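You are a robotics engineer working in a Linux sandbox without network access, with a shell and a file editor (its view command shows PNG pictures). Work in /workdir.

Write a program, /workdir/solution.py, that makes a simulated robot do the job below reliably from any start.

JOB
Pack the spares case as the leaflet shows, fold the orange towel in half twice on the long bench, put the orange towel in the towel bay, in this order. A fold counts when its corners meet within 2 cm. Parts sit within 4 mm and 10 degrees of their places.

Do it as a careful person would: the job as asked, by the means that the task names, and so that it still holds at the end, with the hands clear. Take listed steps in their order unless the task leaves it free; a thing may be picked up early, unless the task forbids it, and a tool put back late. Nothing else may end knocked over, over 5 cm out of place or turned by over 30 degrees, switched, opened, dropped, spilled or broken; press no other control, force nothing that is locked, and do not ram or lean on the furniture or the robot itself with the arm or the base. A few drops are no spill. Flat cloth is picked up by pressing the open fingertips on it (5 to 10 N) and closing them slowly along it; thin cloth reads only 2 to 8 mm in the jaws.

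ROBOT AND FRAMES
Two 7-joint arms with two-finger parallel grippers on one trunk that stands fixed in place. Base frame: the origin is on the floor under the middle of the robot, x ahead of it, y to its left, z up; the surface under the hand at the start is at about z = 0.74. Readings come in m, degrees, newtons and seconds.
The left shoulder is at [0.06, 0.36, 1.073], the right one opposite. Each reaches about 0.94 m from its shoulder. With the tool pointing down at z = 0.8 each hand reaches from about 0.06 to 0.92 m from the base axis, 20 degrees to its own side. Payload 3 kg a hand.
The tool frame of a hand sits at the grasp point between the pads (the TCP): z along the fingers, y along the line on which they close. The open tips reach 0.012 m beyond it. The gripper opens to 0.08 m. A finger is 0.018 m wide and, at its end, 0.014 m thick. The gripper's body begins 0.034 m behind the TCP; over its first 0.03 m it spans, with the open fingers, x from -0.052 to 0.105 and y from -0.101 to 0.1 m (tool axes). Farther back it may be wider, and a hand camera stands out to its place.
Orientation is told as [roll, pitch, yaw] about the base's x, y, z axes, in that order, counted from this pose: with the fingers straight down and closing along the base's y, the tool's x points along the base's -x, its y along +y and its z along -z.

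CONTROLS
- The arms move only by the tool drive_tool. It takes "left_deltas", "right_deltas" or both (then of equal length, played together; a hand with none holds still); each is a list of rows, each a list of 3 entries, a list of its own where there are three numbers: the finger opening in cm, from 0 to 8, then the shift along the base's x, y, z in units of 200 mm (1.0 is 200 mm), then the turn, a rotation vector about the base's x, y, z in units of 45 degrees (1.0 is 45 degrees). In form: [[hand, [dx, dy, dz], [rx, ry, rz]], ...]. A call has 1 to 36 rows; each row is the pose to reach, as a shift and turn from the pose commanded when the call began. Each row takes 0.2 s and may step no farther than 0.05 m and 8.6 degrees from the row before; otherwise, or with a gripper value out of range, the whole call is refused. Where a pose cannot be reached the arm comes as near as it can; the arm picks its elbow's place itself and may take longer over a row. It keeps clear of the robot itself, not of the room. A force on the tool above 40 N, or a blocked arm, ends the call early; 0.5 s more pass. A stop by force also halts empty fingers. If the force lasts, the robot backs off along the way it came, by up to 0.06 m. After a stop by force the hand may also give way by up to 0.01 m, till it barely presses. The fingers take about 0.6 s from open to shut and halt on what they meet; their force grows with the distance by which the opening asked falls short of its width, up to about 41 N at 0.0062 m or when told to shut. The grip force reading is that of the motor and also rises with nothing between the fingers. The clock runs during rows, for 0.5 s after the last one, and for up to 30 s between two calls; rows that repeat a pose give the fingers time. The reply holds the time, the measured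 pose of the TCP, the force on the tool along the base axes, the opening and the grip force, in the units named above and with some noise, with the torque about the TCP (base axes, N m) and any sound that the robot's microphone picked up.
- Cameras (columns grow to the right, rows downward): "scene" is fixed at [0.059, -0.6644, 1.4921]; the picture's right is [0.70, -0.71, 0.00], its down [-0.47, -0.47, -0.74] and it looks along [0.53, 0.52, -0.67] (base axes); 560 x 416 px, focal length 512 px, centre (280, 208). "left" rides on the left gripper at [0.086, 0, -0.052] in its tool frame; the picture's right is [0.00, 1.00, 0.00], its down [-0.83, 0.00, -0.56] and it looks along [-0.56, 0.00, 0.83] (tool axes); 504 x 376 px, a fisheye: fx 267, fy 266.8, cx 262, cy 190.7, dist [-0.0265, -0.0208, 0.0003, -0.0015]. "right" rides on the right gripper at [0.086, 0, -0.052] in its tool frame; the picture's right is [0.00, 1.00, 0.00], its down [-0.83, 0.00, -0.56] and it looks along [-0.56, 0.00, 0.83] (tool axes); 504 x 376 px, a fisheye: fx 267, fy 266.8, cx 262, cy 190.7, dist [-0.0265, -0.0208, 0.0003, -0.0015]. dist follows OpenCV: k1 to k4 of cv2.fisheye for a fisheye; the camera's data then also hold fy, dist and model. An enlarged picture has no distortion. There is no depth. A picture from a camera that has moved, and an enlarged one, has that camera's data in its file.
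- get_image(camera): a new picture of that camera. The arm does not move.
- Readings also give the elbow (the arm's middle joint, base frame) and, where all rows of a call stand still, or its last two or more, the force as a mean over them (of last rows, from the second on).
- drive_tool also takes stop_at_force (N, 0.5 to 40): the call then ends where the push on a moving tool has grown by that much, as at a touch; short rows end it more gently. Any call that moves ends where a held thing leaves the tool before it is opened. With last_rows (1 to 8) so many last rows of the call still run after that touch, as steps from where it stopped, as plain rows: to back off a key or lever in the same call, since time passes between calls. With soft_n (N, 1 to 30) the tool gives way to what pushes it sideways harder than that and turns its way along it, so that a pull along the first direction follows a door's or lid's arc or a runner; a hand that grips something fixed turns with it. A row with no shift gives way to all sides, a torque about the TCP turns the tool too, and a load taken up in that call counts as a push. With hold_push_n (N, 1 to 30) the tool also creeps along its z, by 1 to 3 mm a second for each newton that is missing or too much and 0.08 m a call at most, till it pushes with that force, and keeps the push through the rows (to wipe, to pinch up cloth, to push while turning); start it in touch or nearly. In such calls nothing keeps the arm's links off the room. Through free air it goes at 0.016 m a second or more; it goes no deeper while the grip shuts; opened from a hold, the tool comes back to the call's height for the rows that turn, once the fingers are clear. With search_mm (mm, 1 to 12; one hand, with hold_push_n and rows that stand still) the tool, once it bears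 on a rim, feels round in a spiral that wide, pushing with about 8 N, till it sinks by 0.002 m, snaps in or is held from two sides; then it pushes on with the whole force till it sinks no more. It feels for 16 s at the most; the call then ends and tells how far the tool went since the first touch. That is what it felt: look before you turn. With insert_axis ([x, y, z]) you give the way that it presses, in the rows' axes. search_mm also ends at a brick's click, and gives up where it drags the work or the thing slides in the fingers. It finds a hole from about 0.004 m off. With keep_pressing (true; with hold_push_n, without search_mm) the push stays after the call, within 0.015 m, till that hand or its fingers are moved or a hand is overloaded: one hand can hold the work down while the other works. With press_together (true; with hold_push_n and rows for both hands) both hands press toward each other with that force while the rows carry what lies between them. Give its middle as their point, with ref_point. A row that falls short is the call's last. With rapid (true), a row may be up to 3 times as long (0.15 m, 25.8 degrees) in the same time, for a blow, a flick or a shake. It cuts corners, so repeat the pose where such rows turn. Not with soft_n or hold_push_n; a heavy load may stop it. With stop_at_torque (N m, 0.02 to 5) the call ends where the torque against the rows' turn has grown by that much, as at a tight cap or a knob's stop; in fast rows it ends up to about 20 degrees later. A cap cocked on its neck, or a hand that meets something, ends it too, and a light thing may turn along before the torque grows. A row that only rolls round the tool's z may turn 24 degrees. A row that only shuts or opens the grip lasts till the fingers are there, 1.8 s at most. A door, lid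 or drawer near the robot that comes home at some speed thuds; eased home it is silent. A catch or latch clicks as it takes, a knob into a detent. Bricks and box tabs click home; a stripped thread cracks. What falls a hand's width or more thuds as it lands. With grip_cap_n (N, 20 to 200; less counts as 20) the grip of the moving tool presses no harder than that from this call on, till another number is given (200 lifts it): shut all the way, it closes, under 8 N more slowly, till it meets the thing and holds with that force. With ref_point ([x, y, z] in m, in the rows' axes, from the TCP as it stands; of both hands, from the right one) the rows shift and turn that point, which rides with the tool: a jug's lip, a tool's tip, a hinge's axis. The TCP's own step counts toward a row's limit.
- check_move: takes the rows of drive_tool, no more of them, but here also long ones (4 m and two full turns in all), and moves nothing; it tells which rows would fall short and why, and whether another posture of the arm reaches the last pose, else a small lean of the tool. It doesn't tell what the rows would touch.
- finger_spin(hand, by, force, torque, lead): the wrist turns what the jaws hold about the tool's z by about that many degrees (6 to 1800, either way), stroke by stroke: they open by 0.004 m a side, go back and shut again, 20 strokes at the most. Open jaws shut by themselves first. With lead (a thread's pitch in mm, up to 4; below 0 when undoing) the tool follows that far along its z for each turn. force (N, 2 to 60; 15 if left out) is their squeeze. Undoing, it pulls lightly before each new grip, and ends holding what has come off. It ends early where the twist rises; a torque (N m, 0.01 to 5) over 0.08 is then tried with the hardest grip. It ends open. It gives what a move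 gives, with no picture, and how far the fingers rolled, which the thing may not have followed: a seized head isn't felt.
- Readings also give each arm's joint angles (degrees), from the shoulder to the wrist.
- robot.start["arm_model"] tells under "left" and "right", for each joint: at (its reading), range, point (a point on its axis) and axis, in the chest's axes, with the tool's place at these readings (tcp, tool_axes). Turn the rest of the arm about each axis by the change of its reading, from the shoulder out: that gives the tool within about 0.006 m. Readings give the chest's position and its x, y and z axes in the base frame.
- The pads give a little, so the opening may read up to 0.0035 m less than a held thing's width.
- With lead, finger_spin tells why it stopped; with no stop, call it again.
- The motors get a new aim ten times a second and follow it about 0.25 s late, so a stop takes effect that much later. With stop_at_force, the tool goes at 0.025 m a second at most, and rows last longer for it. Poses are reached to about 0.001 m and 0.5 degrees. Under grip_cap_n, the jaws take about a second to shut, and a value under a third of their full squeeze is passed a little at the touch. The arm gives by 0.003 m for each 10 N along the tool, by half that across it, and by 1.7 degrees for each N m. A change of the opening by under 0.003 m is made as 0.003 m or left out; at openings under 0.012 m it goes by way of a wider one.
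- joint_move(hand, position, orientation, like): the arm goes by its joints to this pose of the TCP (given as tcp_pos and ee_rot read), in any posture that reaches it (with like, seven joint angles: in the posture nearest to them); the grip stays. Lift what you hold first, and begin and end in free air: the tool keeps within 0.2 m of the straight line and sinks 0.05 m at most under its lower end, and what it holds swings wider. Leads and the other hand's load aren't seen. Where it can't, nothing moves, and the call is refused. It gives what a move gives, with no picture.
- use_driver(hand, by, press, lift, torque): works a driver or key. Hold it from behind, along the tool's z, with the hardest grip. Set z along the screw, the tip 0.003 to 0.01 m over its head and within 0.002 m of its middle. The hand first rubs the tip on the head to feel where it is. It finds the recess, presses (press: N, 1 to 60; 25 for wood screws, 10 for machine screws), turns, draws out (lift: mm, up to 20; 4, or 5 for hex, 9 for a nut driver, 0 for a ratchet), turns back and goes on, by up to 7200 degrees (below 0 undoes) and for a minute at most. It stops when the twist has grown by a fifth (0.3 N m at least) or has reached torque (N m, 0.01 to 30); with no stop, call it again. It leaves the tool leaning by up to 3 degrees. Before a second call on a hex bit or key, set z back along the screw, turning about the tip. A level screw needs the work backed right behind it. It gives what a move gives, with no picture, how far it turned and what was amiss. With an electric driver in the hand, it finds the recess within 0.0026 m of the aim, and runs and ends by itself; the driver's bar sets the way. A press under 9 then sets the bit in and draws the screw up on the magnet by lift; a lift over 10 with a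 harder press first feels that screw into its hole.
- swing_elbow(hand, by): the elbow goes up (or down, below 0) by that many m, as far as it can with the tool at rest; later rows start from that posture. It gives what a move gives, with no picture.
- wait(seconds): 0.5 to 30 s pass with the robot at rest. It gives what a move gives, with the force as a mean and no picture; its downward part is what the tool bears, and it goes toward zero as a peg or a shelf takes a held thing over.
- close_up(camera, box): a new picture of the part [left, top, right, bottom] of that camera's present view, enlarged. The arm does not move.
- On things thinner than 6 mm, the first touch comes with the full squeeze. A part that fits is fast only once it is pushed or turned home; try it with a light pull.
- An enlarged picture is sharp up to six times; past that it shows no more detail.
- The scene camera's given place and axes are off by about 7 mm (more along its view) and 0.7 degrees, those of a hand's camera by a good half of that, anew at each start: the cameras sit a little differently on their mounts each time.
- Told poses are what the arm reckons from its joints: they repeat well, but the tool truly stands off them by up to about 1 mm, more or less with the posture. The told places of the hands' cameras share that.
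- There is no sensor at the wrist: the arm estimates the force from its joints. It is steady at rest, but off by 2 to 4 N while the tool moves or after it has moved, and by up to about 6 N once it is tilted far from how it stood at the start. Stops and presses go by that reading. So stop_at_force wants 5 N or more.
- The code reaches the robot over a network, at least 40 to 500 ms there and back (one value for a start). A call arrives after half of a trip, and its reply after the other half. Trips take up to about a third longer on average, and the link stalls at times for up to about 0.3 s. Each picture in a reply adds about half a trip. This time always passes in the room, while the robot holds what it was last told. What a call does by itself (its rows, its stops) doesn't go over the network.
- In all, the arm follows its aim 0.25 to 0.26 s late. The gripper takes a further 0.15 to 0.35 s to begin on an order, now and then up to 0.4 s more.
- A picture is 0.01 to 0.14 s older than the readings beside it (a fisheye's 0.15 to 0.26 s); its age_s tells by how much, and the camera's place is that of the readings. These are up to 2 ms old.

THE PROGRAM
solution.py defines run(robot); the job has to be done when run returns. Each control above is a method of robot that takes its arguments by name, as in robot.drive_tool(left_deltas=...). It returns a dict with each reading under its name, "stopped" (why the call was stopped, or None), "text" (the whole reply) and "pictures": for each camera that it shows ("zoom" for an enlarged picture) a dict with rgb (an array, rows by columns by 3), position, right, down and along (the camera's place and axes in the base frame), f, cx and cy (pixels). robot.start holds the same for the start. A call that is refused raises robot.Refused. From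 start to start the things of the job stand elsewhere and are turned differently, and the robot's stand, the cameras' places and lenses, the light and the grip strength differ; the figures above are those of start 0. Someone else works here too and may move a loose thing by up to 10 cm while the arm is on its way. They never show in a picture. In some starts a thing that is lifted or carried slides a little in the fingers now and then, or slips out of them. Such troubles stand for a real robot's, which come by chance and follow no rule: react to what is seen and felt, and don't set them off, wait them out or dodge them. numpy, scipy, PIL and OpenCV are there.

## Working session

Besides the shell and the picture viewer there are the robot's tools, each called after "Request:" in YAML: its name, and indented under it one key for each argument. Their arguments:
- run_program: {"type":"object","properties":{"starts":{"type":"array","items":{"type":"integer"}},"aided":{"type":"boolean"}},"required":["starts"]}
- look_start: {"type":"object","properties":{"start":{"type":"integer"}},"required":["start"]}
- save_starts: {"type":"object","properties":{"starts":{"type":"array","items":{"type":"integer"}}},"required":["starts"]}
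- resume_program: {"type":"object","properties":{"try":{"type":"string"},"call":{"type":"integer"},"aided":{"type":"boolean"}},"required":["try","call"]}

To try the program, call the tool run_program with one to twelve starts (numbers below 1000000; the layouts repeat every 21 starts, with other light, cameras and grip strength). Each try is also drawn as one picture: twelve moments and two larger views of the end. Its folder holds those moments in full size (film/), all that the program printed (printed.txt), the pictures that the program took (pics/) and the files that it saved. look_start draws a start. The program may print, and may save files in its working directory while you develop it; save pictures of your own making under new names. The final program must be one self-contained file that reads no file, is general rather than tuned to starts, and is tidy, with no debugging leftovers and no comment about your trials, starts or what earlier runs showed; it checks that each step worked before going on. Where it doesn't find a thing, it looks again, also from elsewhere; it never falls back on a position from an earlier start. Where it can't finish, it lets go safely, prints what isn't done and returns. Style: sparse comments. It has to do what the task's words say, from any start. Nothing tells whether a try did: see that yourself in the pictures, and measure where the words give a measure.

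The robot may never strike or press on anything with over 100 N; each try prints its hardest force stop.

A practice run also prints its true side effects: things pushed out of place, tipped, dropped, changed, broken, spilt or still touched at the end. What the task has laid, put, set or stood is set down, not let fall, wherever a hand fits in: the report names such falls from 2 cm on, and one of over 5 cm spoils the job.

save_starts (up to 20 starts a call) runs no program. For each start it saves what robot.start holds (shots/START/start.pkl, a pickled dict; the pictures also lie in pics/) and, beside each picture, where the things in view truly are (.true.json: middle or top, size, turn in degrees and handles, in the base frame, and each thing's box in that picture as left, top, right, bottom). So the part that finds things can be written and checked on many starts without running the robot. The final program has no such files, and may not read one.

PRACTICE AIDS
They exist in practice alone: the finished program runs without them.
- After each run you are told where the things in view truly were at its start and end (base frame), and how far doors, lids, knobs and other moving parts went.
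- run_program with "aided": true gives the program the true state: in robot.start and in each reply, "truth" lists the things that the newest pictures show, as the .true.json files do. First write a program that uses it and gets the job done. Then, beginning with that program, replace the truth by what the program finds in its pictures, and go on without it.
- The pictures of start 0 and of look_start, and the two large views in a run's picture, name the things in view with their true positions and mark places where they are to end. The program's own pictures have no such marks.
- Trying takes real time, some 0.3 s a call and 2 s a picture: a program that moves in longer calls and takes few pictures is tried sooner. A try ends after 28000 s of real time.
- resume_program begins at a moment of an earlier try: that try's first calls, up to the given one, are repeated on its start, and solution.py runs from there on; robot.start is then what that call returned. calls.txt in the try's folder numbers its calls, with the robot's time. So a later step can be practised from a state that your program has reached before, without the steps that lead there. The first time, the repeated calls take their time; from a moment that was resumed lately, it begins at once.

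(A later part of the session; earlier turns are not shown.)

```bash
cd /workdir && cat src/60_cloth.py src/70_towel.py; cat tmp/f1.py; cat devlib.py
```

```text
# ---------------------------------------------------------------- seeing the towel

class Corner:
    """A tip of the towel's outline: the directions and lengths of its two edges, and how like a real corner it is."""

    def __init__(self, point, ways, lengths, score):
        self.point, self.ways, self.lengths, self.score = point, ways, lengths, score
        self.inward = unit(ways[0] + ways[1])


class Cloth:
    """The towel from above: its outline, and its height over the bench from the parallax of its weave."""
    CELL, HALF, PITCH = 0.00125, 0.27, 0.002

    def __init__(self, views, middle, level):
        self.views = views
        steps = np.arange(-self.HALF, self.HALF, self.CELL)
        self.origin = middle[:2] - self.HALF
        self.xy = np.dstack(np.meshgrid(middle[0] + steps, middle[1] + steps))
        votes, sights, bench, weaves = 0, 0, True, []
        for view in views:
            pixels = view.project(self.plane(level))
            seen = view.sees(pixels)
            tone = view.tone() - wood_tone(view.sample(view.tone(), pixels)[seen])
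            orange = (tone[..., 0] > 0.15) & (tone[..., 1] < 0.05) & (tone[..., 1] > -0.75)
            wood = norm(tone[..., :2]) < 0.1
            plain = ndimage.binary_erosion(orange, iterations=3) | ndimage.binary_erosion(wood, iterations=5)
            grey = np.log(np.float32(view.rgb).mean(-1) + 5)
            weaves.append(np.tanh((blur(grey, 0.7) - blur(grey, 2.2)) / 0.015) * (plain & ~view.hidden))
            votes += seen * view.sample(np.float32(orange), pixels)
            sights += seen
            bench &= seen & (view.sample(np.float32(wood), pixels) > 0.5)
        mask = cv2.morphologyEx(np.uint8(votes > 0.6 * sights), cv2.MORPH_OPEN, np.ones((3, 3)))
        contours, _ = cv2.findContours(mask, cv2.RETR_EXTERNAL, cv2.CHAIN_APPROX_NONE)
        contour = max(contours, key=cv2.contourArea, default=None)
        self.area = 0 if contour is None else cv2.contourArea(contour) * self.CELL ** 2
        if self.area < 0.004:
            raise Trouble("the towel is not in sight")
        self.mask = cv2.drawContours(np.zeros_like(mask), [contour], 0, 1, -1) > 0
        self.whole = not (ndimage.binary_dilation(self.mask, iterations=3) & ~ndimage.binary_erosion(sights > 0)).any()
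        self.centre = at(self.xy[self.mask].mean(0), BENCH)
        self.outline = self.trace(self.origin + contour[:, 0] * self.CELL)
        self.height = self.relief(views, weaves, ndimage.binary_erosion(bench, iterations=16))
        self.corners = self.find_corners()

    def plane(self, height):
        return np.dstack([self.xy, np.full(self.xy.shape[:2], BENCH + height)])

    def trace(self, points):
        """Evenly spaced points, anticlockwise."""
        if cv2.contourArea(np.float32(points), True) < 0:
            points = points[::-1]
        points = ndimage.gaussian_filter1d(points, 1.2, axis=0, mode="wrap")
        run = np.r_[0, np.cumsum(norm(np.diff(points, axis=0)))]
        even = np.arange(0, run[-1], self.PITCH)
        return np.c_[np.interp(even, run, points[:, 0]), np.interp(even, run, points[:, 1]), np.full(len(even), BENCH)]

    def relief(self, views, weaves, wood):
        levels = np.arange(-0.008, 0.052, 0.0015)
        match = []
        for level in levels:
            layers = [view.sample(weave, view.project(self.plane(level))) for view, weave in zip(views, weaves)]
            power = sum(layer ** 2 for layer in layers)
            agreement = blur(sum(layers) ** 2 - power, 3.2) / (blur(power, 3.2) + 0.05)
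            match.append(agreement + 0.7 * blur(agreement, 8))
        match = np.array(match)
        fine = np.arange(levels[0], 0.008, 0.0002)
        on_wood = ndimage.map_coordinates(match[:, wood].sum(1), [(fine - levels[0]) / 0.0015])
        return ndimage.median_filter(levels[match.argmax(0)], 5) - fine[on_wood.argmax()]

    def read(self, grid, points):
        cells = np.rint((np.asarray(points)[..., :2] - self.origin) / self.CELL).astype(int).clip(0, len(grid) - 1)
        return grid[cells[..., 1], cells[..., 0]]

    def find_corners(self):
        line = self.outline
        ahead, behind = (unit(np.roll(line, -k, axis=0) - line) for k in (11, -11))
        tip = np.where(np.cross(ahead, behind)[:, 2] > 0, angle(ahead, behind), 180)
        corners = []
        for i in np.nonzero((tip < 128) & (tip == ndimage.minimum_filter1d(tip, 17, mode="wrap")))[0]:
            sides = [line[(i + sign * np.arange(140)) % len(line)] for sign in (1, -1)]
            ways = [unit(side[13:20].mean(0) - side[3:8].mean(0)) for side in sides]
            point = line[i] - 0.001 * unit(ways[0] + ways[1])
            lengths, rough = [], 0
            for side, way, sign in zip(sides, ways, (1, -1)):
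                along = unit(side[8:] - side[:-8])
                bent = angle(along[2:], unit(side[10:] - point)) > 28
                lengths.append(norm(side[(bent.argmax() if bent.any() else 130) + 6] - point))
                rough += np.abs((side[2:20] - point) @ np.cross(UP, way)).mean()
            patch = [point + a * ways[0] + b * ways[1] for a in (0.01, 0.02, 0.03) for b in (0.01, 0.02, 0.03)]
            thick = max(np.median(self.read(self.height, patch)) - 0.007, 0)
            score = np.exp(-((angle(*ways) - 90) / 20) ** 2 - (rough / 0.006) ** 2) / (1 + (thick / 0.005) ** 2)
            corners.append(Corner(point, ways, lengths, score))
        return corners

    def quad(self):
        """Corners of the four straight sides that fit the outline, and how far the outline strays from them."""
        line = self.outline[:, :2]
        box = cv2.boxPoints(cv2.minAreaRect(np.float32(line))).astype(float)
        sides = []
        for a, b in zip(box, np.roll(box, -1, axis=0)):
            along = unit(b - a)
            run, off = (line - a) @ along / norm(b - a), np.abs((line - a) @ [-along[1], along[0]])
            near = line[(run > 0.1) & (run < 0.9) & (off < 0.03)]
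            if len(near) < 10:
                return np.c_[box, np.full(4, BENCH)], 1.0
            vx, vy, x, y = cv2.fitLine(np.float32(near), cv2.DIST_L1, 0, 1e-4, 1e-3).ravel()
            sides.append([-vy, vx, vx * y - vy * x])
        sides = np.array(sides, float)
        corners = np.array([np.linalg.lstsq(sides[[i - 1, i], :2], sides[[i - 1, i], 2])[0] for i in range(4)])
        stray = max(norm(line - corners[:, None]).min(1).max(), np.abs(line @ sides[:, :2].T - sides[:, 2]).min(1).max())
        return np.c_[corners, np.full(4, BENCH)], stray

    def top_edge(self, origin, inward, along):
        """How far inward from a point the edge of the top layer lies: the first line met on the way out."""
        depths, slants = np.arange(0.07, -0.014, -0.0005), np.linspace(-0.35, 0.35, 15)
        run = np.linspace(0.008, 0.034, 30)
        points = origin + (depths[:, None] + slants[:, None, None] * run)[..., None] * inward + run[:, None] * along
        strength = 0
        for view in self.views:
            tone = view.sample(view.tone(), view.project(points)).mean(2)
            strength += (ndimage.gaussian_filter1d(tone, 1.2, axis=1, order=1) ** 2).sum(-1)
        best = np.sqrt(strength.max(0) / len(self.views))
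        peaks = (best == ndimage.maximum_filter1d(best, 13)) & (best > 0.026)
        return depths[peaks.argmax()]
# ---------------------------------------------------------------- handling the towel

class Towel:
    """Spreads the towel, folds it by lifting it along each fold line, and stows it."""
    EDGE, INSET, LAYER = 0.275, 0.02, 0.006

    def __init__(self, rig, site, place):
        self.rig, self.site, self.place = rig, site, place
        self.obstacles = site.obstacles()
        self.missed = []
        self.open_side = self.open_end = None

    def look(self, layers=1):
        rig, reach = self.rig, {1: 0.24, 2: 0.2, 4: 0.15}[layers]
        for _ in range(3):
            middle, plans = at(self.place, BENCH), []
            for hand in SIDE:
                yaw = heading(middle - SHOULDER[hand])
                eyes = middle + np.array([[-0.13, -0.07, 0], [-0.13, 0.07, 0], [-0.03, 0, 0]]) @ spin(yaw).T
                eyes[:, 2] += 0.13 + 1.1 * reach
                plans.append((max(viewpoint(hand, eye, middle, yaw)[1] for eye in eyes) + 0.05 * SIDE[hand], hand, eyes))
            _, hand, eyes = min(plans, key=lambda plan: plan[0])
            rig.park(OTHER[hand])
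            views = []
            for eye in eyes:
                rig.face(hand, eye, middle)
                views.append(rig.look(hand, middle, reach))
            cloth = Cloth(views, middle, 0.7 * layers * self.LAYER)
            self.place = cloth.centre
            if cloth.whole:
                break
            reach = 0.27
        return cloth

    def cost(self, hand, p, R, opening):
        """For stacks of poses: the strain, or more than 1 where the hand would touch something."""
        gap = hand_gaps(p, R, opening, self.obstacles).min(1)
        return np.maximum(strain(hand, p, R), 1 + (0.006 - gap) / 0.02)

    def pinch_pose(self, hand, spot, yaws, width, pitches=(0, -8, 8, 16)):
        """The easiest way to set a hand on a spot, with its cost."""
        options = list(itertools.product(yaws, pitches))
        R = np.array([tool(*option) for option in options])
        p = at(spot, BENCH + self.LAYER) - TIP * R[..., 2]
        cost = self.cost(hand, p, R, width)
        best = np.argmin(np.maximum(cost, 0.5) + [0.006 * abs(pitch - pitches[0]) for _, pitch in options])
        return (p[best], R[best]), cost[best]

    def pinch_poses(self, holds, width):
        """Poses for two hands at (spot, direction to the other hand), whether the hands swap them, and a cost."""
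        plans = []
        pitches = (0, -8, 8, 16) if norm(holds[0][0] - holds[1][0]) > 0.15 else (-8, -15)
        for swap in (1, -1):
            found = {hand: self.pinch_pose(hand, spot, [heading(way)], width, pitches)
                     for hand, (spot, way) in zip(SIDE, holds[::swap])}
            poses = {hand: pose for hand, (pose, _) in found.items()}
            crossed = heading(poses["left"][0] - poses["right"][0]) < 0
            cost = max([cost for _, cost in found.values()] + [0.85 - arms_apart(*poses.values()) / 0.1, crossed * 0.8])
            plans.append((cost, swap, poses))
        cost, swap, poses = min(plans, key=lambda plan: plan[0])
        return (poses, swap, cost) if cost < 0.9 else None

    def pinch(self, poses, width, thickness, press=7, least=0.002, toward=np.zeros(3), roll=0):
        """Press the fingertips on the cloth, close them along it and lift; whether every hand holds enough of it.

        With a direction, the hands follow as they close, so that the fingers on that side stay where they are.
        """
        rig = self.rig
        rig.park(*[hand for hand in SIDE if hand not in poses])
        if rig.move_both({hand: [rig.over(hand), (at(p, SAFE), eased(hand, at(p, SAFE), R)), (p + (thickness + 0.015) * UP, R)]
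                          for hand, (p, R) in poses.items()}, grip=width):
            self.missed += [p for p, _ in poses.values()] * 3
            rig.park(*poses)
            return False
        for hand, (p, R) in poses.items():
            for _ in range(3):
                rig.move(hand, (p - 0.015 * UP, R), stop_at_force=6, pace=0.3)
                if rig.pose(hand)[0][2] < p[2] + thickness:
                    break
        openings = np.r_[[width] * 3, np.arange(width, 0.016, -0.006), [0] * 4]
        shifts = np.minimum(width - np.r_[width, openings[:-1]], width - 0.01) / 2
        dips = turn(np.radians(roll) * np.minimum(shifts / 0.015, 1)[:, None] ** 1.5 * np.cross(UP, toward))
        rig.drive({hand: [(rig.pose(hand)[0] + shift * toward, dip @ R, g) for g, shift, dip in zip(openings, shifts, dips)]
                   for hand, (_, R) in poses.items()}, hold_push_n=press)
        rig.move_both({hand: [(rig.pose(hand)[0] + 0.025 * UP, R)] for hand, (_, R) in poses.items()}, grip=0, rest=2)
        empty = [hand for hand in poses if rig.opening(hand) < least]
        if empty:
            self.missed += [poses[hand][0] for hand in empty]
            rig.move_both({hand: [(p + thickness * UP, R)] for hand, (p, R) in poses.items()})
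            self.release(poses, width)
        return not empty

    def release(self, hands, width):
        rig = self.rig
        rig.set_grip(hands, list(np.linspace(0.012, width, 4)) + [width] * 2)
        rig.move_both({hand: [rig.over(hand)] for hand in hands})

    def hold_poses(self, middle, line, span, roll=0):
        """Both hands on a line with their cameras outward, rolled about that line."""
        poses = {}
        for hand, side in SIDE.items():
            p = middle + side * span / 2 * bearing(line)
            R = turn(np.radians(roll) * bearing(line)) @ tool(line + 90 + 90 * side, -10 * (span < 0.15))
            poses[hand] = p, eased(hand, p, R)
        return poses

    def lay_options(self, lines, sense, span, width, length, run, hands=SIDE):
        """Ways to lay a cloth of this size, the roomiest first: a score, where the hands end and the heading of their line."""
        spots, options = self.site.spots(), []
        shape = np.array([[x, y, 0] for x in np.linspace(-length - run, 0.025, 7) for y in np.linspace(-0.5, 0.5, 7) * width])
        slack = np.clip(-shape[:, 0] - length, 0, None) * 0.6
        for line in lines:
            way, load = line - 90 * sense, 0
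            room = (self.site.room(spots[:, None] + shape @ spin(way).T) + slack).min(1)
            for hand, (back, rise, leans) in itertools.product(hands, ((0, 0.02, [0]), (length + run, length, [-12, 0, 20]))):
                p = spots + rise * UP + SIDE[hand] * span / 2 * bearing(line) - back * bearing(way)
                R = tool(line + 90 + 90 * SIDE[hand])
                load = np.maximum(load, np.min([strain(hand, p, leaning(hand, p, R, by)) for by in leans], axis=0))
            score = (np.minimum(room, 0.045) - 0.06 * np.maximum(load - 0.4, 0) - 0.3 * np.maximum(load - 0.8, 0)
                     - 0.01 * norm(spots[:, :2] - [0.55, 0]))
            for i in np.argsort(-score)[:40]:
                poses = self.hold_poses(spots[i] + 0.022 * UP, line, span)
                cost = max(self.cost(hand, poses[hand][0][None], poses[hand][1][None], 0.04)[0] for hand in hands)
                options.append((score[i] - (cost > 1), spots[i], line))
        return sorted(options, key=lambda option: -option[0])

    def lay(self, end, line, sense, span, drop, low, run, roll=0):
        """Lift the cloth between both hands and draw it out on the bench, sideways to their line."""
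        rig = self.rig
        left, right = (rig.pose(hand)[0] for hand in SIDE)
        middle, line0, span0 = (left + right) / 2, heading(left - right), norm(left - right)
        way, top = bearing(line - 90 * sense), BENCH + drop + 0.045

        def through(stops, **options):
            poses = [self.hold_poses(*stop) for stop in stops]
< truncated lines 261-300 >
...utline[norm(cloth.outline - end).argmin()]
                along = unit(end - corner.point)
                spot = end + 0.03 * np.cross(UP, along) * (1 - 2 * k)
                holds = [hold(corner, k), (spot, -along)][::1 - 2 * k]
                plans.append((corner.score * length / self.EDGE, holds, 0))
        return sorted(plans, key=lambda plan: -plan[0] * 0.5 ** sum(self.misses(spot) for spot, _ in plan[1]))

    def misses(self, spot):
        return sum(norm((spot - other)[:2]) < 0.015 for other in self.missed)

    def spread_by_edge(self, cloth):
        for promise, holds, span in self.edge_holds(cloth):
            plan = promise > 0.12 and self.pinch_poses(holds, 0.04)
            if plan:
                poses, swap, _ = plan
                if self.pinch(poses, 0.04, max(cloth.read(cloth.height, [spot for spot, _ in holds]).max(), 0) + 0.002):
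                    span = max(span, norm(holds[0][0] - holds[1][0]))
                    across = self.site.bench.yaw + 180
                    _, end, line = self.lay_options(across + np.array([0, -12, 12]), -swap, span, self.EDGE, 0.245, 0.05)[0]
                    self.lay(end, line, -swap, span, 0.245, 0.022, 0.05)
                return True
        return False

    def spread_by_tip(self, cloth):
        """Hang the towel from one point and draw it out, which bares the corner farthest from there."""
        rig, options = self.rig, []
        tips = [(corner.score, corner.point, corner.inward) for corner in cloth.corners]
        tips += [(0, point, unit(cloth.centre - point)) for point in cloth.outline[::25]]
        for (score, point, inward), hand in itertools.product(tips, SIDE):
            spot = point + 0.04 * inward
            pose, cost = self.pinch_pose(hand, spot, heading(inward) + np.array([90, -90]), 0.045)
            worth = score + 3 * norm(point - cloth.centre) - max(cost, 0.5) - 5 * (cost > 0.9) - 0.4 * self.misses(spot)
            options.append((worth, hand, pose, inward))
        worth, hand, pose, inward = max(options, key=lambda option: option[0])
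        if worth < -3:
            raise Trouble("the towel lies out of reach")
        if self.pinch({hand: pose}, 0.045, max(cloth.read(cloth.height, pose[0]), 0) + 0.012):
            _, end, line = self.lay_options(self.site.bench.yaw + np.array([180, 165, 195]), -1, 0, 0.2, 0.35, 0, [hand])[0]
            way, yaw = bearing(line + 90), min(line, line - 180, key=lambda yaw: abs(wrap(yaw + 45 * SIDE[hand])))
            stops = [at(end - back * way, BENCH + height) for back, height in
                     ((0.2, 0.39), (0.35, 0.38), (0.29, 0.28), (0.14, 0.12), (-0.02, 0.045), (0, 0.024))]
            rig.move(hand, rig.over(hand), *[(p, eased(hand, p, tool(yaw))) for p in stops], rest=2)
            self.release([hand], 0.045)
            self.place = end - 0.17 * way

    def spread(self):
        """Returns the towel's picture once it lies flat."""
        for _ in range(16):
            cloth = self.look()
            corners, stray = cloth.quad()
            sides = norm(corners - np.roll(corners, 1, axis=0))
            if stray < 0.014 and sides.min() > 0.93 * self.EDGE and np.percentile(cloth.height[cloth.mask], 80) < 0.011:
                return cloth
            if not self.spread_by_edge(cloth):
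                self.spread_by_tip(cloth)
        raise Trouble("the towel does not come to lie flat")

    # Folding

    def end_poses(self, middle, way, span):
        """Both hands across the strip, their wrists leaning outward and a little back from its way."""
        across = np.cross(UP, way) * np.sign(way[0])
        return {hand: (middle + side * span / 2 * across,
                       turn(np.radians(-8) * np.cross(UP, way)) @ tool(heading(-side * across), -12))
                for hand, side in SIDE.items()}

    def end_cost(self, near, far, span):
        """The cost of turning one end of a strip over onto the other."""
        way, cost = unit(far - near), 0
        for middle in (near + 0.018 * UP, (near + far) / 2 + 0.11 * UP, far + 0.02 * way + 0.045 * UP):
            poses = self.end_poses(middle, way, span)
            cost = max(cost, 0.85 - arms_apart(*poses.values()) / 0.1,
                       *[self.cost(hand, p[None], R[None], 0.06)[0] for hand, (p, R) in poses.items()])
        return cost

    def fold_once(self, cloth):
        """Pinch the fold line at both ends, lift, and lay the doubled cloth down as a strip that points at the robot."""
        corners, _ = cloth.quad()
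        middles = [cloth.outline[norm(cloth.outline - end).argmin()] for end in (corners + np.roll(corners, -1, axis=0)) / 2]
        span, lays = self.EDGE - 2 * self.INSET, []
        for line, sense in itertools.product((15, 25, 35, 145, 155, 165), (1, -1)):
            for score, end, _ in self.lay_options([line], sense, span, self.EDGE, 0.135, 0.05)[:40:4]:
                ends = [end - 0.035 * bearing(line - 90 * sense) + k * self.EDGE / 2 * bearing(line) for k in (1, -1)]
                lays.append((score - 0.08 * max(min(self.end_cost(*ends[::k], 0.09) for k in (1, -1)), 0.4), end, line, sense))
        _, end, line, sense = max(lays, key=lambda lay: lay[0])
        self.open_side = -bearing(line - 90 * sense)
        for pair in sorted([middles[::2], middles[1::2]], key=lambda pair: abs(pair[0][0] - pair[1][0])):
            a, b = sorted(pair, key=lambda point: -point[1])
            along = unit(b - a)
            plan = self.pinch_poses([(a + self.INSET * along, along), (b - self.INSET * along, -along)], 0.04)
            if plan and plan[1] == 1:
                return self.pinch(plan[0], 0.04, self.LAYER) and self.lay(end, line, sense, 0, 0.135, 0.035, 0.05, 45)
        return False

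    def let_flop(self, poses, way, width):
        """Open the jaws while moving on, so that the nipped edge falls forward."""
        rig = self.rig
        openings = np.r_[np.linspace(0.014, width, 5), width, width]
        shifts = np.r_[0, 0.55 * (openings[:-1] - 0.008)]
        stopped = rig.drive({hand: [(p + shift * way, R, g) for shift, g in zip(shifts, openings)]
                             for hand, (p, R) in poses.items()})
        rig.move_both({hand: [(rig.pose(hand)[0] + 0.06 * UP, R)] for hand, (_, R) in poses.items()})
        return not stopped

    def fold_again(self, cloth):
        """Take the strip by the corners of one end and lay them on those of the other."""
        rig = self.rig
        corners, _ = cloth.quad()
        middles = (corners + np.roll(corners, -1, axis=0)) / 2
        sides, ends = sorted([middles[::2], middles[1::2]], key=lambda pair: norm(pair[0] - pair[1]))
        span = max(norm(sides[0] - sides[1]) - 0.048, 0.09)
        near, far = min((ends, ends[::-1]), key=lambda pair: self.end_cost(*pair, span))
        way = self.open_end = unit(far - near)
        poses = self.end_poses(near + 0.012 * way + 0.018 * UP, way, span)
        if self.end_cost(near, far, span) > 1 or not self.pinch(poses, 0.05, 2 * self.LAYER, 12, 0.003, way, -11):
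            return False
        start, end = (rig.pose("left")[0] + rig.pose("right")[0]) / 2, far - 0.051 * way + 0.042 * UP
        t = np.linspace(0, 1, 7)[1:, None]
        arc = start + (0.3 - 0.3 * np.cos(np.pi * t) + 0.4 * t) * (end - start) + 0.062 * np.sin(np.pi * t) * UP
        arc = [self.end_poses(middle, way, span) for middle in arc]
        stopped = rig.move_both({hand: [stop[hand] for stop in arc] for hand in SIDE}, rest=1)
        self.place = far - 0.07 * way
        return self.let_flop(arc[-1], way, 0.06) and not stopped

    def top_corner(self, cloth):
        """The corner where the four tips lie, the two ways in from it, and how far along each the top tip lies."""
        corners, _ = cloth.quad()
        k = np.argmax(corners @ (self.open_side + self.open_end))
        back, across = sorted(unit(corners[[k - 1, k - 3]] - corners[k]), key=lambda way: way @ self.open_end)
        top = corners[k] + 4 * self.LAYER * UP
        short = cloth.top_edge(top + 0.006 * across, back, across)
        return corners[k], back, across, short, cloth.top_edge(top + short * back, across, back)

    def tug(self, corner, back, across, short, aside):
        """The outer layer has the longer way round the fold: nip its edge alone and draw it forward."""
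        spot = corner + (short + 0.013) * back + (max(aside, 0) + 0.022) * across + 0.018 * UP
        options = [(hand, turn(np.radians(-2) * np.cross(UP, back)) @ tool(heading(sign * across)))
                   for hand in SIDE for sign in (1, -1)]
        hand, R = min(options, key=lambda option: self.cost(option[0], spot[None], option[1][None], 0.04)[0])
        if self.pinch({hand: (spot, R)}, 0.04, 4 * self.LAYER, 6, 0.002, back):
            end = at(corner + 0.014 * back + (0.026 + 0.3 * max(aside, 0)) * across, BENCH + 0.044)
            self.rig.move(hand, (end, R), pace=0.2, rest=1)
            self.let_flop({hand: (end, R)}, -back, 0.046)

    def is_strip(self, cloth):
        corners, stray = cloth.quad()
        sides = np.sort(norm(corners - np.roll(corners, 1, axis=0)))
        if stray > 0.014 or sides[2] < 0.92 * self.EDGE or sides[0] < 0.12 or sides[1] > 0.152:
            return False
        a, b = corners[np.argsort(corners @ self.open_side)[2:]] + 2 * self.LAYER * UP
        inward = unit(cloth.centre - at((a + b) / 2, BENCH))
        return all(cloth.top_edge(p + 0.01 * unit(q - p), inward, unit(q - p)) < 0.014 for p, q in ((a, b), (b, a)))

    def gap(self, cloth):
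        """How far apart the four tips of the twice folded towel lie, as far as that shows from above."""
        corners, stray = cloth.quad()
        sides = norm(corners - np.roll(corners, 1, axis=0))
        if stray > 0.015 or sides.min() < 0.115 or sides.max() > 0.168:
            return np.inf
        return np.hypot(*self.top_corner(cloth)[3:])

    def fold_twice(self):
        """Returns the picture of the folded towel, or None if the folds did not come off."""
        if not self.fold_once(self.spread()):
            return None
        for _ in range(3):
            cloth = self.look(2)
            if not self.is_strip(cloth):
                return None
            if self.fold_again(cloth):
                break
        for tugs in range(4):
            cloth = self.look(4)
            gap = self.gap(cloth)
            if gap < 0.014 + 0.0015 * tugs:
                return cloth
            if gap > 0.048 or tugs == 3:
                return None
            self.tug(*self.top_corner(cloth))

    # Stowing

    def stow(self, corners):
        """Carry the folded towel by a pinch in its middle."""
        rig, case, plans = self.rig, self.site.case, []
        middle, bay = corners.mean(0), case.world(BAY)
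        for hand, k in itertools.product(SIDE, range(4)):
            (p, R), cost = self.pinch_pose(hand, middle, [heading(corners[k] - corners[k - 1])], 0.08)
            for yaw in case.yaw + np.arange(0, 360, 90):
                goal = at(bay, FLOOR + 4 * self.LAYER + TIP)
                held = eased(hand, goal, tool(yaw, angle(R[:, 2], -UP) * np.sign(R[2, 0])))
                load = max(cost, self.cost(hand, goal[None], held[None], 0.08)[0], 0.4) + angle(held[:, 2], R[:, 2]) / 100
                plans.append((load + rows_needed(hand, (p, R), (goal, held)) / 300, hand, (p, R), goal, held))
        load, hand, pose, goal, held = min(plans, key=lambda plan: plan[0])
        if not self.pinch({hand: pose}, 0.08, 4 * self.LAYER, 10, 0.012):
            return False
        rig.go({hand: [rig.over(hand), (at(goal, SAFE), held), (goal + 0.03 * UP, held)]}, pace=0.6)
        rig.move(hand, (goal - 0.006 * UP, held), stop_at_force=6, pace=0.3)
        self.release([hand], 0.08)
        self.place = bay
        return True
import sys; sys.path.insert(0,'/workdir')
from dv import *
from sol import *
import time, sol
from devlib import truth
np.set_printoptions(precision=1,suppress=True)
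L=pickle.load(open('tmp/labels.pkl','rb')); rows=[]
for s in (15,4,1,12,6,10):
    V=calibrated(s); T={**truth(s),**V[-1].truth}; site=tsite(T); vs=[V[k] for k in (9,10,12,13,16,17)]; t=time.time()
    for v in vs: weigh(v,site)
    print(s,'weigh',round(time.time()-t,1)); lab={n:(c,R) for n,c,R in L[s]}; row=[]
    for sh in sorted(SHAPES,key=lambda sh:MATERIALS.index(sh.key)):
        t=time.time(); p=find_part(sh,site,vs,site.board.centre,.34); c,R=lab[sh.name]
        if p is None: print('  ',sh.name,'NONE'); row.append(np.zeros((150,150,3),np.uint8)); continue
        explain(p,vs); e=norm(p.centre-c)*1000; a=angle(p.axis,R[:,2])
        print('   %-16s err %.1f ang %.0f tilt %.0f m %.2f s %.2f  %.1fs %s'%(sh.name,e,a,p.tilt(),p.match,p.support,time.time()-t,'<<<' if e>3 or a>8 else ''))
        v=min(vs,key=lambda v:norm(v.project(p.centre)-252)); row.append(overlay(p,v,150))
    rows.append(np.hstack(row))
cv2.imwrite('tmp/m.png',np.vstack(rows))
import numpy as np, cv2, os, pickle, sys, json, time
from scipy.spatial.transform import Rotation as Rot
R0=np.diag([-1.,1,-1])
def rmat(e): return Rot.from_euler('xyz',e,degrees=True).as_matrix()@R0
def project(c,P):
    P=np.atleast_2d(P)-np.array(c['position']); x=P@c['right']; y=P@c['down']; z=P@c['along']
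    if c.get('model')=='fisheye':
        r=np.hypot(x,y)+1e-12; t=np.arctan2(r,z); k=c['dist']; td=t*(1+k[0]*t**2+k[1]*t**4+k[2]*t**6+k[3]*t**8)
        return np.c_[c['cx']+c['f']*td*x/r,c['cy']+c['fy']*td*y/r]
    return np.c_[c['cx']+c['f']*x/z,c['cy']+c['f']*y/z]
class D:
    def __init__(s,robot):
        s.r=robot; s.s=robot.start; s.T={}; s.upd(s.s); s.f=open('log.txt','w')
    def log(s,*a): print(*a,file=s.f,flush=True)
    def upd(s,r):
        if 'left_tcp_pos' in r: s.s=r
        for t in r.get('truth') or []: s.T[t['name']]=t
        return r
    def move(s,h,p,e,g=8,**kw):
        p0=np.array(s.s[h+'_tcp_pos']); Ra=rmat(s.s[h+'_ee_rot']); R=rmat(e) if np.shape(e)==(3,) else e
        d=np.array(p)-p0; rv=Rot.from_matrix(R@Ra.T).as_rotvec(degrees=True)
        n=int(max(np.linalg.norm(d)/0.045,np.linalg.norm(rv)/8,1))+1
        rows=[[g,list(d*k/n/0.2),list(rv*k/n/45)] for k in range(1,n+1)]
        r=s.upd(s.r.drive_tool(**{h+'_deltas':rows},**kw))
        s.log('move',h,np.round(p,4),'->',r[h+'_tcp_pos'],r[h+'_ee_rot'],r[h+'_wrist_force'],r[h+'_opening'],r[h+'_grip_force'],r['stopped'],r['time_s'])
        return r
    def zoom(s,cam,P,half):
        c=s.upd(s.r.get_image(camera=cam))['pictures'][cam] if not isinstance(P,tuple) else None
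        u,v=project(c,P)[0]; H,W=c['rgb'].shape[:2]; u=np.clip(u,half,W-half); v=np.clip(v,half,H-half)
        return s.upd(s.r.close_up(camera=cam,box=[int(u-half),int(v-half),int(u+half),int(v+half)]))['pictures']['zoom']
def truth(s):
    T={}
    for c in ['scene','left','right']:
        for t in json.load(open(f'/workdir/shots/{s}/pics/000_{c}.true.json'))['things']: T[t['name']]=t
    return T
```

Request:
run_program:
  starts: [1,3,4,5,6,7,8,9]
  aided: true

```text
start 1: the program ran to its end; ended at 41 s after 33 calls; force stops 0; side effects: none; picture: runs/052_start1/film.png
truly, at the start (base frame, m): yellow spares case middle [0.591, -0.452, 0.755], turned -88.0 degrees; green grease pot middle [0.566, 0.153, 0.764], turned -1.0 degrees; orange seal pot middle [0.564, 0.021, 0.755], turned -2.0 degrees; blue line spool middle [0.392, 0.113, 0.759], turned -48.0 degrees; teal defog bottle middle [0.751, 0.107, 0.754], turned -92.0 degrees; marker beacon middle [0.425, 0.216, 0.779], turned -69.0 degrees; black valve stopper middle [0.691, 0.033, 0.754], turned -153.0 degrees; brass valve insert middle [0.678, 0.244, 0.751], turned 164.0 degrees; pink mouthpiece middle [0.554, 0.218, 0.767], turned 84.0 degrees; purple torch battery middle [0.697, 0.151, 0.78], turned -88.0 degrees; inflator nipple middle [0.545, 0.107, 0.769], turned -176.0 degrees; orange towel middle [0.641, -0.125, 0.761], its own corners [[0.598, -0.162, 0.743], [0.564, -0.066, 0.752], [0.622, -0.03, 0.782], [0.74, -0.242, 0.743]], 37% lying open; long bench top [0.749, -0.69, 0.74], turned -90.0 degrees; towel bay top [0.673, -0.449, 0.745], turned -88.0 degrees; spares board middle [0.555, 0.14, 0.748], turned -90.0 degrees
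truly, at the end (base frame, m): yellow spares case middle [0.591, -0.452, 0.755], turned -88.0 degrees; green grease pot middle [0.566, 0.153, 0.764], turned -1.0 degrees; orange seal pot middle [0.564, 0.021, 0.755], turned -2.0 degrees; blue line spool middle [0.392, 0.113, 0.759], turned -48.0 degrees; teal defog bottle middle [0.751, 0.107, 0.754], turned -92.0 degrees; marker beacon middle [0.425, 0.216, 0.779], turned -69.0 degrees; black valve stopper middle [0.691, 0.033, 0.754], turned -153.0 degrees; brass valve insert middle [0.678, 0.244, 0.751], turned 164.0 degrees; pink mouthpiece middle [0.554, 0.218, 0.767], turned 84.0 degrees; purple torch battery middle [0.697, 0.151, 0.78], turned -88.0 degrees; inflator nipple middle [0.545, 0.107, 0.769], turned -176.0 degrees; orange towel middle [0.641, -0.125, 0.761], its own corners [[0.598, -0.162, 0.743], [0.564, -0.066, 0.752], [0.622, -0.03, 0.782], [0.74, -0.242, 0.743]], 37% lying open; long bench top [0.749, -0.69, 0.74], turned -90.0 degrees; towel bay top [0.673, -0.449, 0.745], turned -88.0 degrees

start 3: the program ran to its end; ended at 43 s after 33 calls; force stops 0; side effects: none; picture: runs/052_start3/film.png
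truly, at the start (base frame, m): yellow spares case middle [0.531, -0.296, 0.755], turned -146.0 degrees; green grease pot middle [0.382, 0.378, 0.761], turned -71.0 degrees; orange seal pot middle [0.437, 0.354, 0.768], turned -172.0 degrees; blue line spool middle [0.354, 0.274, 0.758], turned -50.0 degrees; teal defog bottle middle [0.451, 0.223, 0.782], turned 98.0 degrees; marker beacon middle [0.622, 0.22, 0.779], turned 87.0 degrees; black valve stopper middle [0.531, 0.256, 0.763], turned -31.0 degrees; brass valve insert middle [0.513, 0.186, 0.751], turned 1.0 degrees; pink mouthpiece middle [0.665, 0.401, 0.751], turned 7.0 degrees; purple torch battery middle [0.483, 0.296, 0.78], turned -64.0 degrees; inflator nipple middle [0.568, 0.365, 0.769], turned -99.0 degrees; orange towel middle [0.613, 0.007, 0.762], its own corners [[0.587, -0.037, 0.743], [0.532, 0.05, 0.743], [0.571, 0.065, 0.783], [0.663, -0.104, 0.76]], 28% lying open; long bench top [0.699, -0.54, 0.74], turned -90.0 degrees; towel bay top [0.577, -0.365, 0.745], turned -146.0 degrees; spares board middle [0.52, 0.286, 0.748], turned -90.0 degrees; spares leaflet middle [0.947, -0.01, 0.873], turned -86.0 degrees
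truly, at the end (base frame, m): yellow spares case middle [0.531, -0.296, 0.755], turned -146.0 degrees; green grease pot middle [0.382, 0.378, 0.761], turned -71.0 degrees; orange seal pot middle [0.437, 0.354, 0.768], turned -172.0 degrees; blue line spool middle [0.354, 0.274, 0.758], turned -50.0 degrees; teal defog bottle middle [0.451, 0.223, 0.782], turned 98.0 degrees; marker beacon middle [0.622, 0.22, 0.779], turned 87.0 degrees; black valve stopper middle [0.531, 0.256, 0.763], turned -31.0 degrees; brass valve insert middle [0.513, 0.186, 0.751], turned 1.0 degrees; pink mouthpiece middle [0.665, 0.401, 0.751], turned 7.0 degrees; purple torch battery middle [0.483, 0.296, 0.78], turned -64.0 degrees; inflator nipple middle [0.568, 0.365, 0.769], turned -99.0 degrees; orange towel middle [0.613, 0.007, 0.762], its own corners [[0.587, -0.037, 0.743], [0.532, 0.05, 0.743], [0.571, 0.065, 0.783], [0.663, -0.104, 0.76]], 28% lying open; long bench top [0.699, -0.54, 0.74], turned -90.0 degrees; towel bay top [0.577, -0.365, 0.745], turned -146.0 degrees; spares board middle [0.52, 0.286, 0.748], turned -90.0 degrees

start 4: the program ran to its end; ended at 50 s after 33 calls; force stops 0; side effects: none; picture: runs/052_start4/film.png
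truly, at the start (base frame, m): yellow spares case middle [0.484, -0.255, 0.755], turned -6.0 degrees; green grease pot middle [0.559, 0.266, 0.764], turned -91.0 degrees; orange seal pot middle [0.476, 0.369, 0.768], turned -180.0 degrees; blue line spool middle [0.345, 0.358, 0.761], turned 172.0 degrees; teal defog bottle middle [0.592, 0.333, 0.782], turned -67.0 degrees; marker beacon middle [0.41, 0.292, 0.779], turned 132.0 degrees; black valve stopper middle [0.446, 0.17, 0.755], turned 89.0 degrees; brass valve insert middle [0.355, 0.253, 0.76], turned -13.0 degrees; pink mouthpiece middle [0.669, 0.214, 0.759], turned 83.0 degrees; purple torch battery middle [0.395, 0.378, 0.78], turned -143.0 degrees; inflator nipple middle [0.545, 0.357, 0.769], turned -75.0 degrees; orange towel middle [0.604, 0.037, 0.763], its own corners [[0.588, -0.006, 0.743], [0.523, 0.066, 0.757], [0.553, 0.125, 0.77], [0.638, -0.052, 0.747]], 27% lying open; long bench top [0.699, -0.54, 0.74], turned -90.0 degrees; towel bay top [0.492, -0.174, 0.745], turned -6.0 degrees; spares board middle [0.496, 0.306, 0.748], turned -91.0 degrees; spares leaflet middle [0.933, -0.081, 0.873], turned -99.0 degrees
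truly, at the end (base frame, m): yellow spares case middle [0.484, -0.255, 0.755], turned -6.0 degrees; green grease pot middle [0.559, 0.266, 0.764], turned -91.0 degrees; orange seal pot middle [0.476, 0.369, 0.768], turned -180.0 degrees; blue line spool middle [0.345, 0.358, 0.761], turned 172.0 degrees; teal defog bottle middle [0.592, 0.333, 0.782], turned -67.0 degrees; marker beacon middle [0.41, 0.292, 0.779], turned 132.0 degrees; black valve stopper middle [0.446, 0.17, 0.755], turned 89.0 degrees; brass valve insert middle [0.355, 0.253, 0.76], turned -13.0 degrees; pink mouthpiece middle [0.669, 0.214, 0.759], turned 83.0 degrees; purple torch battery middle [0.395, 0.378, 0.78], turned -143.0 degrees; inflator nipple middle [0.545, 0.357, 0.769], turned -75.0 degrees; orange towel middle [0.604, 0.037, 0.763], its own corners [[0.588, -0.006, 0.743], [0.523, 0.066, 0.757], [0.553, 0.125, 0.77], [0.638, -0.052, 0.747]], 27% lying open; long bench top [0.699, -0.54, 0.74], turned -90.0 degrees; towel bay top [0.492, -0.174, 0.745], turned -6.0 degrees; spares board middle [0.496, 0.306, 0.748], turned -91.0 degrees

start 5: the program ran to its end; ended at 40 s after 33 calls; force stops 0; side effects: none; picture: runs/052_start5/film.png
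truly, at the start (base frame, m): yellow spares case middle [0.538, -0.491, 0.755], turned 94.0 degrees; green grease pot middle [0.638, 0.134, 0.764], turned -97.0 degrees; orange seal pot middle [0.397, 0.22, 0.768], turned 116.0 degrees; blue line spool middle [0.419, 0.106, 0.761], turned -166.0 degrees; teal defog bottle middle [0.624, 0.221, 0.782], turned 33.0 degrees; marker beacon middle [0.694, 0.121, 0.779], turned 153.0 degrees; black valve stopper middle [0.535, 0.13, 0.763], turned 162.0 degrees; brass valve insert middle [0.468, 0.036, 0.751], turned -171.0 degrees; pink mouthpiece middle [0.543, 0.188, 0.767], turned -87.0 degrees; purple torch battery middle [0.531, 0.033, 0.749], turned 3.0 degrees; inflator nipple middle [0.415, 0.167, 0.769], turned -98.0 degrees; orange towel middle [0.655, -0.105, 0.763], its own corners [[0.638, -0.152, 0.743], [0.573, -0.075, 0.759], [0.598, -0.017, 0.774], [0.697, -0.192, 0.748]], 27% lying open; long bench top [0.749, -0.69, 0.74], turned -90.0 degrees; towel bay top [0.456, -0.497, 0.745], turned 94.0 degrees; spares board middle [0.539, 0.15, 0.748], turned -87.0 degrees; spares leaflet middle [0.927, -0.224, 0.873], turned -91.0 degrees
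truly, at the end (base frame, m): yellow spares case middle [0.538, -0.491, 0.755], turned 94.0 degrees; green grease pot middle [0.638, 0.134, 0.764], turned -97.0 degrees; orange seal pot middle [0.397, 0.22, 0.768], turned 116.0 degrees; blue line spool middle [0.419, 0.106, 0.761], turned -166.0 degrees; teal defog bottle middle [0.624, 0.221, 0.782], turned 33.0 degrees; marker beacon middle [0.694, 0.121, 0.779], turned 153.0 degrees; black valve stopper middle [0.535, 0.13, 0.763], turned 162.0 degrees; brass valve insert middle [0.468, 0.036, 0.751], turned -171.0 degrees; pink mouthpiece middle [0.543, 0.188, 0.767], turned -87.0 degrees; purple torch battery middle [0.531, 0.033, 0.749], turned 3.0 degrees; inflator nipple middle [0.415, 0.167, 0.769], turned -98.0 degrees; orange towel middle [0.655, -0.105, 0.763], its own corners [[0.638, -0.152, 0.743], [0.573, -0.075, 0.759], [0.598, -0.017, 0.774], [0.697, -0.192, 0.748]], 27% lying open; long bench top [0.749, -0.69, 0.74], turned -90.0 degrees; towel bay top [0.456, -0.497, 0.745], turned 94.0 degrees

start 6: the program ran to its end; ended at 45 s after 33 calls; force stops 0; side effects: none; picture: runs/052_start6/film.png
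truly, at the start (base frame, m): yellow spares case middle [0.71, -0.457, 0.755], turned -94.0 degrees; green grease pot middle [0.576, 0.112, 0.764], turned -168.0 degrees; orange seal pot middle [0.464, 0.127, 0.768], turned 103.0 degrees; blue line spool middle [0.614, 0.249, 0.761], turned 80.0 degrees; teal defog bottle middle [0.656, 0.195, 0.782], turned -162.0 degrees; marker beacon middle [0.701, 0.124, 0.779], turned -175.0 degrees; black valve stopper middle [0.393, 0.23, 0.763], turned -3.0 degrees; brass valve insert middle [0.849, 0.189, 0.752], turned 119.0 degrees; pink mouthpiece middle [0.503, 0.284, 0.751], turned -157.0 degrees; purple torch battery middle [0.523, 0.117, 0.78], turned 29.0 degrees; inflator nipple middle [0.392, 0.176, 0.769], turned -3.0 degrees; orange towel middle [0.656, -0.105, 0.758], its own corners [[0.629, -0.163, 0.743], [0.559, -0.087, 0.751], [0.614, -0.01, 0.764], [0.683, -0.156, 0.763]], 37% lying open; long bench top [0.749, -0.64, 0.74], turned -90.0 degrees; towel bay top [0.792, -0.462, 0.745], turned -94.0 degrees; spares board middle [0.546, 0.17, 0.748], turned -88.0 degrees
truly, at the end (base frame, m): yellow spares case middle [0.71, -0.457, 0.755], turned -94.0 degrees; green grease pot middle [0.576, 0.112, 0.764], turned -168.0 degrees; orange seal pot middle [0.464, 0.127, 0.768], turned 103.0 degrees; blue line spool middle [0.614, 0.249, 0.761], turned 80.0 degrees; teal defog bottle middle [0.656, 0.195, 0.782], turned -162.0 degrees; marker beacon middle [0.701, 0.124, 0.779], turned -175.0 degrees; black valve stopper middle [0.393, 0.23, 0.763], turned -3.0 degrees; brass valve insert middle [0.849, 0.189, 0.752], turned 119.0 degrees; pink mouthpiece middle [0.503, 0.284, 0.751], turned -157.0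 degrees; purple torch battery middle [0.523, 0.117, 0.78], turned 29.0 degrees; inflator nipple middle [0.392, 0.176, 0.769], turned -3.0 degrees; orange towel middle [0.656, -0.105, 0.758], its own corners [[0.629, -0.163, 0.743], [0.559, -0.087, 0.751], [0.614, -0.01, 0.764], [0.683, -0.156, 0.763]], 37% lying open; long bench top [0.749, -0.64, 0.74], turned -90.0 degrees; towel bay top [0.792, -0.462, 0.745], turned -94.0 degrees; spares board middle [0.546, 0.17, 0.748], turned -88.0 degrees

start 7: the program ran to its end; ended at 40 s after 33 calls; force stops 0; side effects: none; picture: runs/052_start7/film.png
truly, at the start (base frame, m): yellow spares case middle [0.571, -0.421, 0.755], turned -117.0 degrees; green grease pot middle [0.684, 0.308, 0.761], turned -99.0 degrees; orange seal pot middle [0.506, 0.265, 0.768], turned -94.0 degrees; blue line spool middle [0.422, 0.157, 0.761], turned 94.0 degrees; teal defog bottle middle [0.619, 0.189, 0.782], turned -141.0 degrees; marker beacon middle [0.703, 0.179, 0.779], turned -102.0 degrees; black valve stopper middle [0.46, 0.306, 0.763], turned -53.0 degrees; brass valve insert middle [0.567, 0.159, 0.76], turned -150.0 degrees; pink mouthpiece middle [0.479, 0.177, 0.767], turned -74.0 degrees; purple torch battery middle [0.644, 0.259, 0.78], turned 147.0 degrees; inflator nipple middle [0.528, 0.328, 0.761], turned -59.0 degrees; orange towel middle [0.635, -0.009, 0.758], its own corners [[0.614, -0.065, 0.743], [0.534, -0.005, 0.755], [0.586, 0.084, 0.752], [0.774, -0.081, 0.743]], 41% lying open; long bench top [0.749, -0.59, 0.74], turned -90.0 degrees; towel bay top [0.645, -0.457, 0.745], turned -117.0 degrees; spares board middle [0.556, 0.223, 0.748], turned -94.0 degrees
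truly, at the end (base frame, m): yellow spares case middle [0.571, -0.421, 0.755], turned -117.0 degrees; green grease pot middle [0.684, 0.308, 0.761], turned -99.0 degrees; orange seal pot middle [0.506, 0.265, 0.768], turned -94.0 degrees; blue line spool middle [0.422, 0.157, 0.761], turned 94.0 degrees; teal defog bottle middle [0.619, 0.189, 0.782], turned -141.0 degrees; marker beacon middle [0.703, 0.179, 0.779], turned -102.0 degrees; black valve stopper middle [0.46, 0.306, 0.763], turned -53.0 degrees; brass valve insert middle [0.567, 0.159, 0.76], turned -150.0 degrees; pink mouthpiece middle [0.479, 0.177, 0.767], turned -74.0 degrees; purple torch battery middle [0.644, 0.259, 0.78], turned 147.0 degrees; inflator nipple middle [0.528, 0.328, 0.761], turned -59.0 degrees; orange towel middle [0.635, -0.009, 0.758], its own corners [[0.614, -0.065, 0.743], [0.534, -0.005, 0.755], [0.586, 0.084, 0.752], [0.774, -0.081, 0.743]], 41% lying open; long bench top [0.749, -0.59, 0.74], turned -90.0 degrees; towel bay top [0.645, -0.457, 0.745], turned -117.0 degrees; spares board middle [0.556, 0.223, 0.748], turned -94.0 degrees

start 8: the program ran to its end; ended at 54 s after 33 calls; force stops 0; side effects: none; picture: runs/052_start8/film.png
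truly, at the start (base frame, m): yellow spares case middle [0.636, -0.51, 0.755], turned -179.0 degrees; green grease pot middle [0.572, 0.05, 0.761], turned -25.0 degrees; orange seal pot middle [0.46, 0.073, 0.768], turned -42.0 degrees; blue line spool middle [0.701, 0.188, 0.761], turned -76.0 degrees; teal defog bottle middle [0.621, 0.116, 0.782], turned 69.0 degrees; marker beacon middle [0.701, 0.067, 0.779], turned 116.0 degrees; black valve stopper middle [0.417, 0.219, 0.763], turned 156.0 degrees; brass valve insert middle [0.563, 0.131, 0.76], turned 10.0 degrees; pink mouthpiece middle [0.594, 0.208, 0.767], turned 89.0 degrees; purple torch battery middle [0.478, 0.193, 0.78], turned -77.0 degrees; inflator nipple middle [0.414, 0.175, 0.769], turned -26.0 degrees; orange towel middle [0.655, -0.126, 0.758], its own corners [[0.623, -0.179, 0.743], [0.562, -0.099, 0.744], [0.608, -0.082, 0.78], [0.781, -0.211, 0.743]], 38% lying open; long bench top [0.749, -0.69, 0.74], turned -90.0 degrees; towel bay top [0.638, -0.592, 0.745], turned -179.0 degrees; spares board middle [0.566, 0.143, 0.748], turned -93.0 degrees
truly, at the end (base frame, m): yellow spares case middle [0.636, -0.51, 0.755], turned -179.0 degrees; green grease pot middle [0.572, 0.05, 0.761], turned -25.0 degrees; orange seal pot middle [0.46, 0.073, 0.768], turned -42.0 degrees; blue line spool middle [0.701, 0.188, 0.761], turned -76.0 degrees; teal defog bottle middle [0.621, 0.116, 0.782], turned 69.0 degrees; marker beacon middle [0.701, 0.067, 0.779], turned 116.0 degrees; black valve stopper middle [0.417, 0.219, 0.763], turned 156.0 degrees; brass valve insert middle [0.563, 0.131, 0.76], turned 10.0 degrees; pink mouthpiece middle [0.594, 0.208, 0.767], turned 89.0 degrees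; purple torch battery middle [0.478, 0.193, 0.78], turned -77.0 degrees; inflator nipple middle [0.414, 0.175, 0.769], turned -26.0 degrees; orange towel middle [0.655, -0.126, 0.758], its own corners [[0.623, -0.179, 0.743], [0.562, -0.099, 0.744], [0.608, -0.082, 0.78], [0.781, -0.211, 0.743]], 38% lying open; long bench top [0.749, -0.69, 0.74], turned -90.0 degrees; towel bay top [0.638, -0.592, 0.745], turned -179.0 degrees; spares leaflet middle [0.929, -0.245, 0.873], turned -95.0 degrees

start 9: the program ran to its end; ended at 49 s after 33 calls; force stops 0; side effects: none; picture: runs/052_start9/film.png
truly, at the start (base frame, m): yellow spares case middle [0.558, -0.391, 0.755], turned 151.0 degrees; green grease pot middle [0.566, 0.243, 0.764], turned -78.0 degrees; orange seal pot middle [0.381, 0.262, 0.768], turned 109.0 degrees; blue line spool middle [0.468, 0.208, 0.758], turned 162.0 degrees; teal defog bottle middle [0.602, 0.368, 0.782], turned -58.0 degrees; marker beacon middle [0.501, 0.358, 0.779], turned -4.0 degrees; black valve stopper middle [0.367, 0.369, 0.763], turned -6.0 degrees; brass valve insert middle [0.429, 0.359, 0.76], turned 31.0 degrees; pink mouthpiece middle [0.636, 0.189, 0.751], turned -3.0 degrees; purple torch battery middle [0.614, 0.323, 0.78], turned -50.0 degrees; inflator nipple middle [0.319, 0.325, 0.748], turned 18.0 degrees; orange towel middle [0.592, 0.026, 0.762], its own corners [[0.563, -0.016, 0.743], [0.512, 0.073, 0.743], [0.547, 0.085, 0.785], [0.673, -0.084, 0.743]], 29% lying open; long bench top [0.699, -0.54, 0.74], turned -90.0 degrees; towel bay top [0.519, -0.463, 0.745], turned 151.0 degrees; spares board middle [0.498, 0.3, 0.748], turned -90.0 degrees
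truly, at the end (base frame, m): yellow spares case middle [0.558, -0.391, 0.755], turned 151.0 degrees; green grease pot middle [0.566, 0.243, 0.764], turned -78.0 degrees; orange seal pot middle [0.381, 0.262, 0.768], turned 109.0 degrees; blue line spool middle [0.468, 0.208, 0.758], turned 162.0 degrees; teal defog bottle middle [0.602, 0.368, 0.782], turned -58.0 degrees; marker beacon middle [0.501, 0.358, 0.779], turned -4.0 degrees; black valve stopper middle [0.367, 0.369, 0.763], turned -6.0 degrees; brass valve insert middle [0.429, 0.359, 0.76], turned 31.0 degrees; pink mouthpiece middle [0.636, 0.189, 0.751], turned -3.0 degrees; purple torch battery middle [0.614, 0.323, 0.78], turned -50.0 degrees; inflator nipple middle [0.319, 0.325, 0.748], turned 18.0 degrees; orange towel middle [0.592, 0.026, 0.762], its own corners [[0.563, -0.016, 0.743], [0.512, 0.073, 0.743], [0.547, 0.085, 0.785], [0.673, -0.084, 0.743]], 29% lying open; long bench top [0.699, -0.54, 0.74], turned -90.0 degrees; towel bay top [0.519, -0.463, 0.745], turned 151.0 degrees; spares board middle [0.498, 0.3, 0.748], turned -90.0 degrees; spares leaflet middle [0.938, -0.09, 0.873], turned -83.0 degrees
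```

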